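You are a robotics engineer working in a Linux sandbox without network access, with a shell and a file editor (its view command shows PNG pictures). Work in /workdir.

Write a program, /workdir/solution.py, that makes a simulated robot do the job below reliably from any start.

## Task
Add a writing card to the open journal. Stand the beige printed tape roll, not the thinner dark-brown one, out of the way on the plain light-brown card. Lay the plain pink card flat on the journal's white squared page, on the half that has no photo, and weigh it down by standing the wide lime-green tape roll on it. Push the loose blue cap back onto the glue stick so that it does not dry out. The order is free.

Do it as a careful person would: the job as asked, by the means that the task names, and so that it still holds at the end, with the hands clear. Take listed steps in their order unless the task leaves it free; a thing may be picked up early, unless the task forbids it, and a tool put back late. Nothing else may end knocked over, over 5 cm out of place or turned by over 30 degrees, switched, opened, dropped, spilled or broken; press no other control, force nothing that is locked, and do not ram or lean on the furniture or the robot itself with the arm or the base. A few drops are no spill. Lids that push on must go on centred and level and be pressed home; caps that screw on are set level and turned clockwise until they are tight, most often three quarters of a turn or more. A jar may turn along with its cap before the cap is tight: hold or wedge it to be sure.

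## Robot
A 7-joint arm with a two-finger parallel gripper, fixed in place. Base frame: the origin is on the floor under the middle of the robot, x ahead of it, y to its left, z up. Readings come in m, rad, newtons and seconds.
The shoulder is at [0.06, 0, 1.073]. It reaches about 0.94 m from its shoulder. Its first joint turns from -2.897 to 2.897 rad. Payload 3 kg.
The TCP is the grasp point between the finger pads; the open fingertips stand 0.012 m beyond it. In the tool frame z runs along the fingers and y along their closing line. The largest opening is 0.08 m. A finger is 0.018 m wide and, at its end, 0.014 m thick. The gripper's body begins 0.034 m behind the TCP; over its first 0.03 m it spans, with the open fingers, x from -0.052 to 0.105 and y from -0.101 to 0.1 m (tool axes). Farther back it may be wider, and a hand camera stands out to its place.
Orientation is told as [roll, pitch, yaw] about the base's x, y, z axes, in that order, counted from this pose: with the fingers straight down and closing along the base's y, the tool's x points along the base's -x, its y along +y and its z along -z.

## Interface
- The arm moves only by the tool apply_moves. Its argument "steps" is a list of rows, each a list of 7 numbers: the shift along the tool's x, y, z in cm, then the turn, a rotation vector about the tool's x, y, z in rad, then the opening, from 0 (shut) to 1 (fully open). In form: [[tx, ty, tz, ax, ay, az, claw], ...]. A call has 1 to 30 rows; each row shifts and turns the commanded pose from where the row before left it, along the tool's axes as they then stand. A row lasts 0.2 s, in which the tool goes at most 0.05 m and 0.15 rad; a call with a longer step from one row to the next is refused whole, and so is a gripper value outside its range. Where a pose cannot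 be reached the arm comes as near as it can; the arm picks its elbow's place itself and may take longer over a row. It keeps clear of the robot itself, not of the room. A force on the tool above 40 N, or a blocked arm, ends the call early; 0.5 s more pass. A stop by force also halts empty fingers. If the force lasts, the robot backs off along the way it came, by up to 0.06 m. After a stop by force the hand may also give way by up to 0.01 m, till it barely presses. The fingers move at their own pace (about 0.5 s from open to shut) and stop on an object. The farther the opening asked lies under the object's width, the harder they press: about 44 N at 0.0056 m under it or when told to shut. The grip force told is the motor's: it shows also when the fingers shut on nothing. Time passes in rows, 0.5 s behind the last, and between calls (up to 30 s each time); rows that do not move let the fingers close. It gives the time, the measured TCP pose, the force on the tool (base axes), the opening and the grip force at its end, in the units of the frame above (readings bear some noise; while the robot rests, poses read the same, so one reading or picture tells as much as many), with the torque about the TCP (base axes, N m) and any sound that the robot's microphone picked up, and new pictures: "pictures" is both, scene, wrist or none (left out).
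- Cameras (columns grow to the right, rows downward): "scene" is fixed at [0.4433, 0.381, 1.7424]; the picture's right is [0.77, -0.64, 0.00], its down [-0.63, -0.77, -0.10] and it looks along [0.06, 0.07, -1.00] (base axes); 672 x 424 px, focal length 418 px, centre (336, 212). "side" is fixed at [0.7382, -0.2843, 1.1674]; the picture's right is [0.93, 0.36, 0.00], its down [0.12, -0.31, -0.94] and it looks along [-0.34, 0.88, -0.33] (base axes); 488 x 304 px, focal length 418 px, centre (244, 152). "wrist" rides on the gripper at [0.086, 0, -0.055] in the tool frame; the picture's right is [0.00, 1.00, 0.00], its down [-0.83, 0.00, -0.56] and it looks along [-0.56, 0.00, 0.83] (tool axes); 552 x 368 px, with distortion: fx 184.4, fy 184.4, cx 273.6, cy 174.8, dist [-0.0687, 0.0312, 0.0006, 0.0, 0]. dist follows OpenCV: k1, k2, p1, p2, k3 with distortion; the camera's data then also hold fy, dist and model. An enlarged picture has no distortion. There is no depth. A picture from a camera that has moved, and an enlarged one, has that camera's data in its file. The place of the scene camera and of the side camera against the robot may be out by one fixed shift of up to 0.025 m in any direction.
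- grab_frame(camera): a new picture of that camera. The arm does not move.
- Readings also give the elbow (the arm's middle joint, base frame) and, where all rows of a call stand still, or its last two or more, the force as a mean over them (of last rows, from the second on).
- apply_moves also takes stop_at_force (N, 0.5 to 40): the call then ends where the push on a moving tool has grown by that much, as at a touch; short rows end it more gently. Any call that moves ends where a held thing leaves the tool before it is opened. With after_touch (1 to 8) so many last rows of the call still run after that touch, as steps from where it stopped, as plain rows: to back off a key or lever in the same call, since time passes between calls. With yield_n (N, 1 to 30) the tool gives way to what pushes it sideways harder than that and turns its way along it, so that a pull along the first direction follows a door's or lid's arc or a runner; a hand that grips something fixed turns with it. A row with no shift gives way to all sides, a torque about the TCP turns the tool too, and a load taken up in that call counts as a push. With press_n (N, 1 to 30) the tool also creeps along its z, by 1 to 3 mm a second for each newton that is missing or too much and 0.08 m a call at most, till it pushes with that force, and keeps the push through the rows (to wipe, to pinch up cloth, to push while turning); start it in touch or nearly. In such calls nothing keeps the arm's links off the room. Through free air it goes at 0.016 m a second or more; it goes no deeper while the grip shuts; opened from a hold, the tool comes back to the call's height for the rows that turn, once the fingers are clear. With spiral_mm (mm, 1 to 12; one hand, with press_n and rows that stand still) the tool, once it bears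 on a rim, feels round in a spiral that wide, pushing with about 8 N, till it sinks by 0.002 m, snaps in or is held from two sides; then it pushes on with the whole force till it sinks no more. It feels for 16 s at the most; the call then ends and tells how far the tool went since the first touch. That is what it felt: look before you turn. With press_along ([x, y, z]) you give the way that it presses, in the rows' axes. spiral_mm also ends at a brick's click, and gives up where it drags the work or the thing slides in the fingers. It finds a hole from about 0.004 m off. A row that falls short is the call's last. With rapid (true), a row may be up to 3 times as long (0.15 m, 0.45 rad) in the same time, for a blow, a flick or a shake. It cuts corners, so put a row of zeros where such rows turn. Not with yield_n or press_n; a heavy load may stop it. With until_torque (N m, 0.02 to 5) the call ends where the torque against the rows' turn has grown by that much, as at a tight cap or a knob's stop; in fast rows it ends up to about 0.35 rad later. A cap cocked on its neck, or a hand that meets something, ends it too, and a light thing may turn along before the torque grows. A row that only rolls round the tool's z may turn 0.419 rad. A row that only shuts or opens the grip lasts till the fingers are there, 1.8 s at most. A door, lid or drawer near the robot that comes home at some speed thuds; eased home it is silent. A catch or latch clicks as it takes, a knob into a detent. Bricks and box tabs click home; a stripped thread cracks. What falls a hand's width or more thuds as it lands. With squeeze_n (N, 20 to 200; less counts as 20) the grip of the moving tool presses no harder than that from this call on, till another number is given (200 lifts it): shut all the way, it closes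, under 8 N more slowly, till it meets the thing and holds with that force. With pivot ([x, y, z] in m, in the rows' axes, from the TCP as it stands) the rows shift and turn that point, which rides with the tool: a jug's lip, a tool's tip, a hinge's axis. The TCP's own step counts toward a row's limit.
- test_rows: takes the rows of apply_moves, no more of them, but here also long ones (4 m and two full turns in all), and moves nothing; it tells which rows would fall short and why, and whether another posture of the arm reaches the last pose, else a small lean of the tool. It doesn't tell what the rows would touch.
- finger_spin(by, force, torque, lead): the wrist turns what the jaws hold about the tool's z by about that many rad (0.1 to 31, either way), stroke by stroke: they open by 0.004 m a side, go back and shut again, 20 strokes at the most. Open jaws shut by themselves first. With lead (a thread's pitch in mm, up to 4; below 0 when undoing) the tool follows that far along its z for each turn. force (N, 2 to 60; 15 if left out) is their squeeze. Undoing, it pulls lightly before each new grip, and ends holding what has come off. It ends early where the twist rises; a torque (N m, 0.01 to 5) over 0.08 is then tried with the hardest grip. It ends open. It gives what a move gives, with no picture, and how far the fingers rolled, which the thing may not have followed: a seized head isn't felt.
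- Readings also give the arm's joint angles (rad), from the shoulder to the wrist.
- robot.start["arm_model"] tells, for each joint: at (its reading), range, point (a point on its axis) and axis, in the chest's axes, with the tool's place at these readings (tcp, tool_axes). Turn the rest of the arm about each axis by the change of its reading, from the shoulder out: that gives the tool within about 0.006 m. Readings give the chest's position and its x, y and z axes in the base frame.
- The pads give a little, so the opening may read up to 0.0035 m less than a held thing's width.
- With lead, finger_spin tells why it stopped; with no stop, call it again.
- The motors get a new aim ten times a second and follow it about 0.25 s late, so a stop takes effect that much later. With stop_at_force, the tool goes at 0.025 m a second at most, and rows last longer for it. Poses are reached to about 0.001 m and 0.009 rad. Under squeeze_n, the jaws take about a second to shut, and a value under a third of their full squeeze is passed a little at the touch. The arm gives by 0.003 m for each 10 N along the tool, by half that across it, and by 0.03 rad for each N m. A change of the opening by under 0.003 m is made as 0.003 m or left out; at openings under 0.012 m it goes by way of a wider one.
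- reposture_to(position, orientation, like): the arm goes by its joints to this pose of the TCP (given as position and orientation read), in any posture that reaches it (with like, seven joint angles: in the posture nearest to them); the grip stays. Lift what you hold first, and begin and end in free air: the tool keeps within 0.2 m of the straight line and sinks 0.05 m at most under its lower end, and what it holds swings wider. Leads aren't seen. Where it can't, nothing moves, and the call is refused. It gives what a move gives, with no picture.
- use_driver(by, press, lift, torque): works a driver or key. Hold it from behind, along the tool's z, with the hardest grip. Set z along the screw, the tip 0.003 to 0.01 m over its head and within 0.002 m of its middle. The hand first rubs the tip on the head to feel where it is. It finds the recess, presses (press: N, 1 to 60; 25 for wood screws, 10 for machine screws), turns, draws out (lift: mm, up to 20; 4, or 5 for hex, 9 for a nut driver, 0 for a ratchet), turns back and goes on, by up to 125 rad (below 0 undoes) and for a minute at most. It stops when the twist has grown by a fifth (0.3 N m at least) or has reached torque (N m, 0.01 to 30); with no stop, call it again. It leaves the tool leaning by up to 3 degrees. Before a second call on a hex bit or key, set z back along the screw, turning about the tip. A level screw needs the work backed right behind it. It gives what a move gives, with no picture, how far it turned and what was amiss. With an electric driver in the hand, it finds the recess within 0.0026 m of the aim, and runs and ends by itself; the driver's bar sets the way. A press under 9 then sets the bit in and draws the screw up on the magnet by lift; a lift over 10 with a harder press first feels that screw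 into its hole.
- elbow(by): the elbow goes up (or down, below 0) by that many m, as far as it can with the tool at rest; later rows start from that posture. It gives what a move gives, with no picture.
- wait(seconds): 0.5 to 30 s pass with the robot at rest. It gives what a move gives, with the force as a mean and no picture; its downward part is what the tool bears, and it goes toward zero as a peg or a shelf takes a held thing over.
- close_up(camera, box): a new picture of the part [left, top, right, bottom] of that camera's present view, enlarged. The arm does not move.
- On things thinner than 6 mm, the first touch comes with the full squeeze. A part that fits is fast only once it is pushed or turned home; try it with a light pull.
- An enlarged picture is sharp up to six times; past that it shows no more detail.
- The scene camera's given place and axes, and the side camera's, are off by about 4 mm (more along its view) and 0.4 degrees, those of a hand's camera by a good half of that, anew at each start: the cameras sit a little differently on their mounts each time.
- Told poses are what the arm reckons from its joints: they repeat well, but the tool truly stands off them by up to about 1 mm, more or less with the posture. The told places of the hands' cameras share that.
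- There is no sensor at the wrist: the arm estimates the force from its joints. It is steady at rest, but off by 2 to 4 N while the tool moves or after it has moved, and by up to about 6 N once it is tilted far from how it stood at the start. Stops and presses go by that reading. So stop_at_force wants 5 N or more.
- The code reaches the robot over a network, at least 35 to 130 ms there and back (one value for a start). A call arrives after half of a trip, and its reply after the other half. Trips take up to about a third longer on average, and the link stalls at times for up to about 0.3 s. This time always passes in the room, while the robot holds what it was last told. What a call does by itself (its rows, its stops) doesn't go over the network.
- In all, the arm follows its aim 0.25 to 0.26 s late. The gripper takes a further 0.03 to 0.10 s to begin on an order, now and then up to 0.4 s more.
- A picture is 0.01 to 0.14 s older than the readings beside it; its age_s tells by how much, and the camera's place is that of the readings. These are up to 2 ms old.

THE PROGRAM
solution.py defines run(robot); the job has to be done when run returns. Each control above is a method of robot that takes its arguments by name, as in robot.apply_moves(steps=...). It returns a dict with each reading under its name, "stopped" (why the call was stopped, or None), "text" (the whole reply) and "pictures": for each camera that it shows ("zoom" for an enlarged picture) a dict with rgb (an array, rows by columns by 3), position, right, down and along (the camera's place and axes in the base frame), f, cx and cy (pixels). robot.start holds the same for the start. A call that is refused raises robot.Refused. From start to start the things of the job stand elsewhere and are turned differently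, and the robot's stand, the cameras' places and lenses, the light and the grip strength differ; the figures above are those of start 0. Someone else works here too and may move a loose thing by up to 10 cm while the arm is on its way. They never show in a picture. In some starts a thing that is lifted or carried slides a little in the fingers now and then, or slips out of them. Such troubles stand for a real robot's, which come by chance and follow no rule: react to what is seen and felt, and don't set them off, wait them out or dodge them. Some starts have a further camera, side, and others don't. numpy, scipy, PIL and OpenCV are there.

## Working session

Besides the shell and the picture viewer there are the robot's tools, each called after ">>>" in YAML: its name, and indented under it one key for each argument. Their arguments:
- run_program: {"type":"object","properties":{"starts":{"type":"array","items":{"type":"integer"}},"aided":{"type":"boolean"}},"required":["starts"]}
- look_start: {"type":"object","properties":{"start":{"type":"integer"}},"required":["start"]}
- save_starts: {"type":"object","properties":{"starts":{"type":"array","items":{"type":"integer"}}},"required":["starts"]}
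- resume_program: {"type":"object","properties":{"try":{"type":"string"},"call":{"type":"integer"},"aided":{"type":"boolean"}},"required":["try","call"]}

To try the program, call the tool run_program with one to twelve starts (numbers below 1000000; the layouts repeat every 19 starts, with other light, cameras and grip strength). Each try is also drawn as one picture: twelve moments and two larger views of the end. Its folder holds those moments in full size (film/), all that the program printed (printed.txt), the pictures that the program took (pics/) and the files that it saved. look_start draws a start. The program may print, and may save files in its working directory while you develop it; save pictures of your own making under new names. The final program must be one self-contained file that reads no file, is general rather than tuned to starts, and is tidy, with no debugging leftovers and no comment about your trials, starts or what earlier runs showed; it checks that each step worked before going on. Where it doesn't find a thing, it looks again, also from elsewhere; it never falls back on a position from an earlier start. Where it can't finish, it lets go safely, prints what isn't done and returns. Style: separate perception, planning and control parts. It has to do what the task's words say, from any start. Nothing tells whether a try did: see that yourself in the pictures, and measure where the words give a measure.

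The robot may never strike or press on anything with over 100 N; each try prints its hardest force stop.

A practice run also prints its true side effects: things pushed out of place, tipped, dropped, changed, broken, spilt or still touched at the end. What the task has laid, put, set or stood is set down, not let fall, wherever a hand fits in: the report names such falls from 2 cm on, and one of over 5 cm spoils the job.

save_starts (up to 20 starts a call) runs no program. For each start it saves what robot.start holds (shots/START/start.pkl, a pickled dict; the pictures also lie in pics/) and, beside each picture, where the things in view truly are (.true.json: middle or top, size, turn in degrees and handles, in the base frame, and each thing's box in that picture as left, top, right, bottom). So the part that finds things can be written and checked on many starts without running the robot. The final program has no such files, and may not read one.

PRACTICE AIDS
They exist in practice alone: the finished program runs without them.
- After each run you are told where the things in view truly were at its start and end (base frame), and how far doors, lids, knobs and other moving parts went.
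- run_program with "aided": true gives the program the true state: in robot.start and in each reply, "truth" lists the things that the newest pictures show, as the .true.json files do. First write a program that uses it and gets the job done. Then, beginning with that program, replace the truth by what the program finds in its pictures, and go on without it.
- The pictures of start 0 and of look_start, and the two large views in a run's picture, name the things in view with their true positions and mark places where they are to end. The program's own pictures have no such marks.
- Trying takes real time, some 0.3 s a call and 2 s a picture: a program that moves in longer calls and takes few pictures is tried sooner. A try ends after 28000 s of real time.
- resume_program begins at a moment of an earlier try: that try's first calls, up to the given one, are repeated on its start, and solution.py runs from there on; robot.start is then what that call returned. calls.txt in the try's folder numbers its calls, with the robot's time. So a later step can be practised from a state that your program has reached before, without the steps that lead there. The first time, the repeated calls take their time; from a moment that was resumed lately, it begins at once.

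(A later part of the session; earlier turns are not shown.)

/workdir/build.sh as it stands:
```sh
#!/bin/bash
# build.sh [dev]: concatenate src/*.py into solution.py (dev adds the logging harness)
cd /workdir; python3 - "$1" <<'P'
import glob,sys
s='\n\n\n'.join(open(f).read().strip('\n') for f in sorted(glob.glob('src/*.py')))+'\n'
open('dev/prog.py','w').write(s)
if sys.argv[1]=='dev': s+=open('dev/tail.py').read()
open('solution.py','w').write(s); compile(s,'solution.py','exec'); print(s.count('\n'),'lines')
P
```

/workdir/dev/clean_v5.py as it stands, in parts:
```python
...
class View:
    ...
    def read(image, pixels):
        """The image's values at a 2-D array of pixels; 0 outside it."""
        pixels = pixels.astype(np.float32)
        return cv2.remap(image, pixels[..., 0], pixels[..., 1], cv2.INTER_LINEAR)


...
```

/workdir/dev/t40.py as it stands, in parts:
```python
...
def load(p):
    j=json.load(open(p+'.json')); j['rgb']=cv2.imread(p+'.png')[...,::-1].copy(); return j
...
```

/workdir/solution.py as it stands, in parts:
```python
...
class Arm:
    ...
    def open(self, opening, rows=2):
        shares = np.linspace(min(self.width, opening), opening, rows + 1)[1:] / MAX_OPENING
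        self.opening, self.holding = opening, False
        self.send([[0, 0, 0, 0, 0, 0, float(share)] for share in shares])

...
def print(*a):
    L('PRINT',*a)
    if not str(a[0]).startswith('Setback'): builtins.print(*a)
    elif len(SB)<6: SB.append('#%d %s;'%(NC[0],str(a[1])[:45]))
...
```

>>> run_program:
  starts: [1078]
  aided: true

```text
start 1078: the program ran to its end; ended at 365 s after 281 calls; force stops 0; side effects: none; picture: runs/077_start1078/film.png
truly, at the start (base frame, m): vintage label tape roll middle [0.65, -0.347, 0.767], turned 35.0 degrees; kraft journalling card middle [0.45, -0.229, 0.75], turned -52.0 degrees; pink journalling card middle [0.307, -0.284, 0.75], turned 82.0 degrees; squared page lower half top [0.649, -0.371, 0.754], turned -88.0 degrees; wide lime tape roll middle [0.681, -0.109, 0.766], turned 67.0 degrees; glue stick middle [0.244, -0.561, 0.79], turned 52.0 degrees; black journal pen middle [0.497, -0.006, 0.755], turned -88.0 degrees; pen cap middle [0.499, -0.06, 0.756], turned -88.0 degrees; meadow sticker photo middle [0.566, 0.023, 0.751], turned -90.0 degrees; beach sticker photo middle [0.566, 0.107, 0.751], turned -90.0 degrees; floral washi strip middle [0.642, 0.02, 0.751], turned -89.0 degrees; sticker liner board middle [0.63, 0.065, 0.751], turned -90.0 degrees; star washi strip middle [0.678, 0.02, 0.751], turned -91.0 degrees; vintage washi strip middle [0.642, 0.11, 0.751], turned -88.0 degrees; navy washi strip middle [0.678, 0.11, 0.751], turned -90.0 degrees; word sticker middle [0.724, 0.01, 0.751], turned -90.0 degrees
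truly, at the end (base frame, m): vintage label tape roll middle [0.451, -0.229, 0.763], turned 35.0 degrees; kraft journalling card middle [0.45, -0.229, 0.75], turned -52.0 degrees; pink journalling card middle [0.65, -0.37, 0.755], turned 91.0 degrees; squared page lower half top [0.649, -0.371, 0.754], turned -88.0 degrees; wide lime tape roll middle [0.649, -0.37, 0.771], turned 26.0 degrees; glue stick middle [0.244, -0.561, 0.79], turned 52.0 degrees; glue cap middle [0.244, -0.561, 0.829], turned -106.0 degrees; bead page marker middle [0.593, -0.438, 0.755], turned to 0.4 degrees (shut -100.0, open 100.0); bead page marker middle [0.592, -0.421, 0.755], turned to 0.4 degrees (shut -100.0, open 100.0); double-sided tape roll middle [0.538, -0.738, 0.754], turned 177.0 degrees; small kraft tape roll middle [0.61, -0.623, 0.756], turned -168.0 degrees
truly, parts that move: bead page marker turns from -100 (shut) to 100 (open) degrees: 0.4 at the start, 0.4 to 0.4 on the way, 0.4 at the end; bead page marker turns from -100 (shut) to 100 (open) degrees: 0.4 at the start, 0.4 to 0.4 on the way, 0.4 at the end; squared page turns from 0 (shut) to 180 (open) degrees: 180 at the start, 180 to 180 on the way, 180 at the end; journal front cover turns from 0 (shut) to 180 (open) degrees: 180 at the start, 180 to 180 on the way, 180 at the end; checked page turns from 0 (shut) to 180 (open) degrees: -0 at the start, -0 to -0 on the way, -0 at the end; tea-stained page turns from 0 (shut) to 180 (open) degrees: -0 at the start, -0 to -0 on the way, -0 at the end; blue page turns from 0 (shut) to 180 (open) degrees: -0 at the start, -0 to -0 on the way, -0 at the end; wallet flap turns from 179 (shut) to 0 (open) degrees: -0 at the start, -0 to -0 on the way, -0 at the end
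All done.
card [0.8 0.6] -1 lime [-0.3  0.5] beige [0.9 0.6] | #186 the lime roll has moved; #212 it slipped out of the fingers;
```

```bash
cd /workdir; ./build.sh; cmp solution.py dev/clean_v5.py && echo same; ls runs/076_start1078/pics | head -5; ls runs/076_start1078/pics | wc -l; python3 - <<'P'
import json,glob,re
d='runs/076_start1078/'
pics={}
for f in sorted(glob.glob(d+'pics/*.json')):
    if 'true' in f: continue
    j=json.load(open(f)); pics[f.split('/')[-1]]=j
print(list(pics.items())[5])
L=[l.split() for l in open(d+'calls.txt')]
last=0; out=[]
for l in L:
    t=float(l[1]); out.append('%s:%s%.1f'%(l[0],{'apply_moves':'m','close_up':'c','grab_frame':'g','reposture_to':'R'}.get(l[3],l[3]),t-last) if l[3]!='close_up' else '[c%s@%d]'%(l[0],t)); last=t
print(' '.join(out))
P
```

```text
1955 lines
same
000_scene.json
000_scene.png
000_side.json
000_side.png
000_wrist.json
200
('007_zoom.json', {'position': [0.2455, -0.2175, 0.9445], 'right': [0.7214, 0.6925, -0.0016], 'down': [0.5713, -0.5937, 0.5666], 'along': [0.3915, -0.4097, -0.824], 'f': 507.6, 'cx': 283.4, 'cy': 305.7, 'age_s': 0.078})
1:m3.5 [c2@3] 3:m3.3 [c4@6] 5:m3.3 [c6@10] 7:m3.3 [c8@13] 9:m3.5 10:g0.1 11:m1.6 [c12@18] 13:m1.3 14:m0.8 [c15@21] 16:m1.0 [c17@22] 18:m1.2 [c19@23] 20:m3.5 [c21@27] 22:m1.3 23:m0.8 [c24@29] 25:m1.0 [c26@30] 27:m1.2 [c28@31] 29:m1.8 [c30@33] 31:m2.4 [c32@36] 33:m1.6 [c34@37] 35:m1.0 [c36@38] 37:m1.2 [c38@40] 39:m4.3 [c40@44] 41:m3.5 42:m0.7 [c43@48] 44:m1.1 [c45@49] 46:m1.3 [c47@51] 48:m2.6 [c49@53] 50:m1.6 [c51@55] 52:m1.0 [c53@56] 54:m1.3 [c55@58] 56:m2.6 [c57@60] 58:m0.9 59:m1.7 60:m2.6 61:m6.6 62:m2.5 63:m1.7 64:m2.2 65:m2.9 [c66@81] 67:m2.1 [c68@84] 69:m2.1 [c70@86] 71:m1.4 72:m1.6 [c73@89] 74:m3.0 [c75@92] 76:m0.9 77:m1.8 78:m1.0 79:m1.3 80:m1.2 81:m1.8 82:m1.4 [c83@102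] 84:g0.1 85:m1.3 [c86@103] 87:m1.8 [c88@105] 89:m1.7 [c90@107] 91:m1.5 92:m0.8 [c93@109] 94:m1.0 [c95@110] 96:m1.2 [c97@112] 98:m1.8 99:m1.4 [c100@115] 101:m2.9 [c102@118] 103:m1.1 104:m2.0 105:m0.8 106:m0.8 [c107@123] 108:m1.9 [c109@125] 110:m1.8 [c111@126] 112:m3.5 113:m1.4 [c114@131] 115:m3.0 [c116@134] 117:m1.0 118:m1.6 119:m1.3 120:m1.4 121:m1.8 122:m3.0 [c123@145] 124:m1.9 [c125@147] 126:m1.7 [c127@148] 128:m3.5 129:m1.4 [c130@153] 131:m2.9 [c132@156] 133:m1.3 134:m1.4 135:m1.0 136:m3.2 [c137@163] 138:m0.8 139:m1.4 140:m6.6 141:m3.7 142:m1.0 143:m1.0 144:m1.2 145:m1.2 146:m0.8 [c147@181] [c148@181] 149:m1.9 [c150@183] 151:m2.9 [c152@186] 153:m3.9 [c154@190] 155:m1.8 156:g0.1 157:m1.4 [c158@194] 159:g0.1 160:m2.7 161:m1.4 [c162@198] 163:m2.3 164:m3.3 165:m1.6 166:m5.9 167:m2.2 [c168@213] 169:g0.1 170:m1.0 171:m1.8 [c172@216] 173:m2.2 174:m3.8 175:m1.7 176:m4.6 177:m2.0 [c178@231] 179:m2.2 180:R2.9 181:m1.6 [c182@237] 183:m1.5 184:m3.2 185:m1.4 186:m1.2 187:m2.1 [c188@247] 189:m1.1 190:m3.7 191:g0.1 192:m3.0 193:m4.8 194:m2.0 195:m4.2 196:m1.2 197:m1.0 198:m3.0 [c199@271] 200:m0.8 201:m0.8 [c202@273] [c203@273] 204:m2.5 [c205@276] 206:m2.6 [c207@278] 208:m2.5 [c209@281] 210:m0.8 211:m1.4 [c212@283] 213:m3.2 [c214@286] 215:m1.0 216:m1.4 217:m1.2 218:m2.2 [c219@292] 220:m0.9 221:m1.0 222:m6.6 223:m4.0 224:m1.2 225:m1.1 226:m1.1 227:m0.7 [c228@309] [c229@309] 230:m3.5 [c231@313] 232:m2.1 [c233@315] 234:m3.5 235:m1.2 [c236@320] 237:m2.9 [c238@323] 239:m0.8 240:m1.4 241:m2.2 242:m1.8 243:m0.8 [c244@330] [c245@330] 246:m0.9 [c247@331] [c248@332] 249:m4.7 250:m1.3 251:m2.2 252:m2.2 253:m1.8 254:m1.2 [c255@345] 256:m1.6 257:m1.0 [c258@348] 259:m3.1 [c260@351] [c261@351] 262:m2.3 [c263@354] [c264@354] 265:m1.0 [c266@355] [c267@355] 268:m3.5 [c269@359] 270:m0.9
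```

```bash
cd /workdir; cat > solution.py <<'P'
def run(robot):
    s = robot.start
    print(s.get("clock"), s.get("position"), s.get("contact_force"), s.get("grip_width"), s.get("stopped"))
P
```

```text
(no output)
```

>>> resume_program:
  try: "076_start1078"
  call: 146

```text
start 1078: the program ran to its end; ended at 182 s after 0 calls; force stops 0; side effects: none; picture: runs/078_start1078/film.png
truly, at the start (base frame, m): vintage label tape roll middle [0.65, -0.347, 0.767], turned 35.0 degrees; kraft journalling card middle [0.45, -0.229, 0.75], turned -52.0 degrees; pink journalling card middle [0.307, -0.284, 0.75], turned 82.0 degrees; squared page lower half top [0.649, -0.371, 0.754], turned -88.0 degrees; wide lime tape roll middle [0.681, -0.109, 0.766], turned 67.0 degrees; glue stick middle [0.244, -0.561, 0.79], turned 52.0 degrees; black journal pen middle [0.497, -0.006, 0.755], turned -88.0 degrees; pen cap middle [0.499, -0.06, 0.756], turned -88.0 degrees; meadow sticker photo middle [0.566, 0.023, 0.751], turned -90.0 degrees; beach sticker photo middle [0.566, 0.107, 0.751], turned -90.0 degrees; floral washi strip middle [0.642, 0.02, 0.751], turned -89.0 degrees; sticker liner board middle [0.63, 0.065, 0.751], turned -90.0 degrees; star washi strip middle [0.678, 0.02, 0.751], turned -91.0 degrees; vintage washi strip middle [0.642, 0.11, 0.751], turned -88.0 degrees; navy washi strip middle [0.678, 0.11, 0.751], turned -90.0 degrees; word sticker middle [0.724, 0.01, 0.751], turned -90.0 degrees
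truly, at the end (base frame, m): vintage label tape roll middle [0.454, -0.23, 0.763], turned 120.0 degrees; kraft journalling card middle [0.449, -0.228, 0.75], turned -52.0 degrees; pink journalling card middle [0.307, -0.284, 0.75], turned 82.0 degrees; squared page lower half top [0.649, -0.371, 0.754], turned -88.0 degrees; wide lime tape roll middle [0.681, -0.109, 0.766], turned 67.0 degrees; glue stick middle [0.244, -0.561, 0.79], turned 52.0 degrees; pen cap middle [0.499, -0.06, 0.756], turned -88.0 degrees; black journal pen middle [0.497, -0.006, 0.755], turned -88.0 degrees; bead page marker middle [0.592, -0.421, 0.755], turned to 0.4 degrees (shut -100.0, open 100.0); bead page marker middle [0.593, -0.438, 0.755], turned to 0.4 degrees (shut -100.0, open 100.0); meadow sticker photo middle [0.566, 0.023, 0.751], turned -90.0 degrees; squared page middle [0.705, -0.371, 0.754], turned to 180.0 degrees (shut 0.0, open 180.0); journal front cover middle [0.705, -0.37, 0.752], turned to 180.0 degrees (shut 0.0, open 180.0); floral washi strip middle [0.642, 0.02, 0.751], turned -89.0 degrees; navy paper sleeve middle [0.753, -0.194, 0.752], turned -81.0 degrees; long ochre card middle [0.757, -0.155, 0.75], turned -72.0 degrees
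truly, parts that move: bead page marker turns from -100 (shut) to 100 (open) degrees: 0.4 at the start, 0.4 to 0.4 on the way, 0.4 at the end; bead page marker turns from -100 (shut) to 100 (open) degrees: 0.4 at the start, 0.4 to 0.4 on the way, 0.4 at the end; squared page turns from 0 (shut) to 180 (open) degrees: 180 at the start, 180 to 180.1 on the way, 180 at the end; journal front cover turns from 0 (shut) to 180 (open) degrees: 180 at the start, 180 to 180 on the way, 180 at the end; checked page turns from 0 (shut) to 180 (open) degrees: -0 at the start, -0 to -0 on the way, -0 at the end; tea-stained page turns from 0 (shut) to 180 (open) degrees: -0 at the start, -0 to -0 on the way, -0 at the end; blue page turns from 0 (shut) to 180 (open) degrees: -0 at the start, -0 to -0 on the way, -0 at the end; wallet flap turns from 179 (shut) to 0 (open) degrees: -0 at the start, -0 to -0 on the way, -0 at the end
181.5 [0.4405, -0.2229, 0.8996] [1.1, 0.1, 0.9] 0.08 None
```

>>> resume_program:
  try: "076_start1078"
  call: 176

```text
start 1078: the program ran to its end; ended at 229 s after 0 calls; force stops 1, the hardest at 50 N; side effects: none; picture: runs/079_start1078/film.png
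truly, at the start (base frame, m): vintage label tape roll middle [0.65, -0.347, 0.767], turned 35.0 degrees; kraft journalling card middle [0.45, -0.229, 0.75], turned -52.0 degrees; pink journalling card middle [0.307, -0.284, 0.75], turned 82.0 degrees; squared page lower half top [0.649, -0.371, 0.754], turned -88.0 degrees; wide lime tape roll middle [0.681, -0.109, 0.766], turned 67.0 degrees; glue stick middle [0.244, -0.561, 0.79], turned 52.0 degrees; black journal pen middle [0.497, -0.006, 0.755], turned -88.0 degrees; pen cap middle [0.499, -0.06, 0.756], turned -88.0 degrees; meadow sticker photo middle [0.566, 0.023, 0.751], turned -90.0 degrees; beach sticker photo middle [0.566, 0.107, 0.751], turned -90.0 degrees; floral washi strip middle [0.642, 0.02, 0.751], turned -89.0 degrees; sticker liner board middle [0.63, 0.065, 0.751], turned -90.0 degrees; star washi strip middle [0.678, 0.02, 0.751], turned -91.0 degrees; vintage washi strip middle [0.642, 0.11, 0.751], turned -88.0 degrees; navy washi strip middle [0.678, 0.11, 0.751], turned -90.0 degrees; word sticker middle [0.724, 0.01, 0.751], turned -90.0 degrees
truly, at the end (base frame, m): vintage label tape roll middle [0.454, -0.23, 0.763], turned 120.0 degrees; kraft journalling card middle [0.449, -0.228, 0.75], turned -52.0 degrees; pink journalling card middle [0.215, -0.366, 0.75], turned 90.0 degrees; squared page lower half top [0.649, -0.371, 0.754], turned -88.0 degrees; wide lime tape roll middle [0.681, -0.109, 0.766], turned 67.0 degrees; glue stick middle [0.244, -0.561, 0.79], turned 52.0 degrees; glue cap middle [0.44, -0.56, 0.764], turned -90.0 degrees; bead page marker middle [0.592, -0.421, 0.755], turned to 0.4 degrees (shut -100.0, open 100.0); bead page marker middle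 [0.593, -0.438, 0.755], turned to 0.4 degrees (shut -100.0, open 100.0); pen cap middle [0.499, -0.06, 0.756], turned -88.0 degrees
truly, parts that move: bead page marker turns from -100 (shut) to 100 (open) degrees: 0.4 at the start, 0.4 to 0.4 on the way, 0.4 at the end; bead page marker turns from -100 (shut) to 100 (open) degrees: 0.4 at the start, 0.4 to 0.4 on the way, 0.4 at the end; squared page turns from 0 (shut) to 180 (open) degrees: 180 at the start, 180 to 180 on the way, 180 at the end; journal front cover turns from 0 (shut) to 180 (open) degrees: 180 at the start, 180 to 180 on the way, 180 at the end; checked page turns from 0 (shut) to 180 (open) degrees: -0 at the start, -0 to -0 on the way, -0 at the end; tea-stained page turns from 0 (shut) to 180 (open) degrees: -0 at the start, -0 to -0 on the way, -0 at the end; blue page turns from 0 (shut) to 180 (open) degrees: -0 at the start, -0 to -0 on the way, -0 at the end
229.0 [0.2162, -0.3627, 0.7753] [0.6, 1.0, 0.6] 0.0601 None
```

>>> resume_program:
  try: "076_start1078"
  call: 166

```text
start 1078: the program ran to its end; ended at 212 s after 0 calls; force stops 1, the hardest at 50 N; side effects: card pink is still touched; picture: runs/080_start1078/film.png
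truly, at the start (base frame, m): vintage label tape roll middle [0.65, -0.347, 0.767], turned 35.0 degrees; kraft journalling card middle [0.45, -0.229, 0.75], turned -52.0 degrees; pink journalling card middle [0.307, -0.284, 0.75], turned 82.0 degrees; squared page lower half top [0.649, -0.371, 0.754], turned -88.0 degrees; wide lime tape roll middle [0.681, -0.109, 0.766], turned 67.0 degrees; glue stick middle [0.244, -0.561, 0.79], turned 52.0 degrees; black journal pen middle [0.497, -0.006, 0.755], turned -88.0 degrees; pen cap middle [0.499, -0.06, 0.756], turned -88.0 degrees; meadow sticker photo middle [0.566, 0.023, 0.751], turned -90.0 degrees; beach sticker photo middle [0.566, 0.107, 0.751], turned -90.0 degrees; floral washi strip middle [0.642, 0.02, 0.751], turned -89.0 degrees; sticker liner board middle [0.63, 0.065, 0.751], turned -90.0 degrees; star washi strip middle [0.678, 0.02, 0.751], turned -91.0 degrees; vintage washi strip middle [0.642, 0.11, 0.751], turned -88.0 degrees; navy washi strip middle [0.678, 0.11, 0.751], turned -90.0 degrees; word sticker middle [0.724, 0.01, 0.751], turned -90.0 degrees
truly, at the end (base frame, m): vintage label tape roll middle [0.454, -0.23, 0.763], turned 120.0 degrees; kraft journalling card middle [0.449, -0.228, 0.75], turned -52.0 degrees; pink journalling card middle [0.259, -0.335, 0.75], turned 88.0 degrees; squared page lower half top [0.649, -0.371, 0.754], turned -88.0 degrees; wide lime tape roll middle [0.681, -0.109, 0.766], turned 67.0 degrees; glue stick middle [0.244, -0.561, 0.79], turned 52.0 degrees; glue cap middle [0.44, -0.56, 0.764], turned -90.0 degrees; bead page marker middle [0.592, -0.421, 0.755], turned to 0.4 degrees (shut -100.0, open 100.0); bead page marker middle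 [0.593, -0.438, 0.755], turned to 0.4 degrees (shut -100.0, open 100.0); pen cap middle [0.499, -0.06, 0.756], turned -88.0 degrees; black journal pen middle [0.497, -0.006, 0.755], turned -88.0 degrees; journal front cover middle [0.705, -0.37, 0.752], turned to 180.0 degrees (shut 0.0, open 180.0); squared page middle [0.705, -0.371, 0.754], turned to 180.0 degrees (shut 0.0, open 180.0)
truly, parts that move: bead page marker turns from -100 (shut) to 100 (open) degrees: 0.4 at the start, 0.4 to 0.4 on the way, 0.4 at the end; bead page marker turns from -100 (shut) to 100 (open) degrees: 0.4 at the start, 0.4 to 0.4 on the way, 0.4 at the end; squared page turns from 0 (shut) to 180 (open) degrees: 180 at the start, 180 to 180 on the way, 180 at the end; journal front cover turns from 0 (shut) to 180 (open) degrees: 180 at the start, 180 to 180 on the way, 180 at the end; checked page turns from 0 (shut) to 180 (open) degrees: -0 at the start, -0 to -0 on the way, -0 at the end; tea-stained page turns from 0 (shut) to 180 (open) degrees: -0 at the start, -0 to -0 on the way, -0 at the end; blue page turns from 0 (shut) to 180 (open) degrees: -0 at the start, -0 to -0 on the way, -0 at the end
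211.5 [0.257, -0.333, 0.7639] [-2.1, 3.6, 7.2] 0.0601 stopped in row 26: the force on the tool passed its limit at 50 N (the readings are from after the stop); the commanded pose is now the measured one
```

```bash
cd /workdir; ./build.sh; cmp solution.py dev/clean_v5.py && echo same; grep -l "rub" dev/y*.py dev/x*.py 2>/dev/null; sed -n '/^def stroke_poses/,/^def /p' src/20_plan.py; grep -n "Grip\b\|GRIPS" src/20_plan.py
```

```text
1955 lines
same
def stroke_poses(stroke):
    """The hand's first and last pose; they allow for the card's lagging behind the fingertips."""
    change = stroke.end - stroke.start
    lead = np.r_[STROKE_LAG * heading(bearing(change)), 0]
    return fingers_on(stroke.start - lead, stroke.grip), \
        fingers_on(stroke.end + [0, 0, 0, np.clip(change[3] / 3, -0.05, 0.05)], stroke.grip)


def plan_stroke(model, start, end, obstacles):
3:Grip = namedtuple("Grip", "turn tilt opening turn_rate")    # fingertips on a card; turn_rate in rad per m slid
9:CARD_GRIPS = [Grip(quarters * math.pi / 2, tilt, *((0.06, 12.0) if quarters % 2 else (0.04, 6.0)))
359:    for grip in CARD_GRIPS:
383:        if rate > max(grip.turn_rate for grip in CARD_GRIPS) or np.any(inside[1:-1] < 0.035):
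```

```bash
cd /workdir; cmp solution.py dev/clean_v5.py && echo same; awk 'length>120' solution.py; grep -n -i "truth\|open(\|pickle\|debug\|todo\|trial\|earlier\|imwrite\|aided" solution.py | grep -v "arm.open(\|def open(" ; grep -n "print(" solution.py; python3 - <<'P'
import ast,re
s=open('solution.py').read(); t=ast.parse(s)
names=[n.name for n in ast.walk(t) if isinstance(n,(ast.FunctionDef,ast.ClassDef))]+[x.id for n in t.body if isinstance(n,ast.Assign) for tg in n.targets for x in ast.walk(tg) if isinstance(x,ast.Name)]
print('unused:',[n for n in set(names) if len(re.findall(r'\b'+n+r'\b',s))<2])
P
grep -n "^# ----" solution.py
```

```text
same
1494:            print("Not done:", words)
1496:            print("All done.")
1521:                print("Setback:", setback)
1547:            print("Setback:", setback)
1885:            print("The glue stick clings to a finger.")
unused: []
56:# ---------------------------------------------------------------- geometry
129:# ---------------------------------------------------------------- perception
628:# ---------------------------------------------------------------- planning
1042:# ---------------------------------------------------------------- control
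1198:# ---------------------------------------------------------------- looking about
1452:# ---------------------------------------------------------------- the job
```

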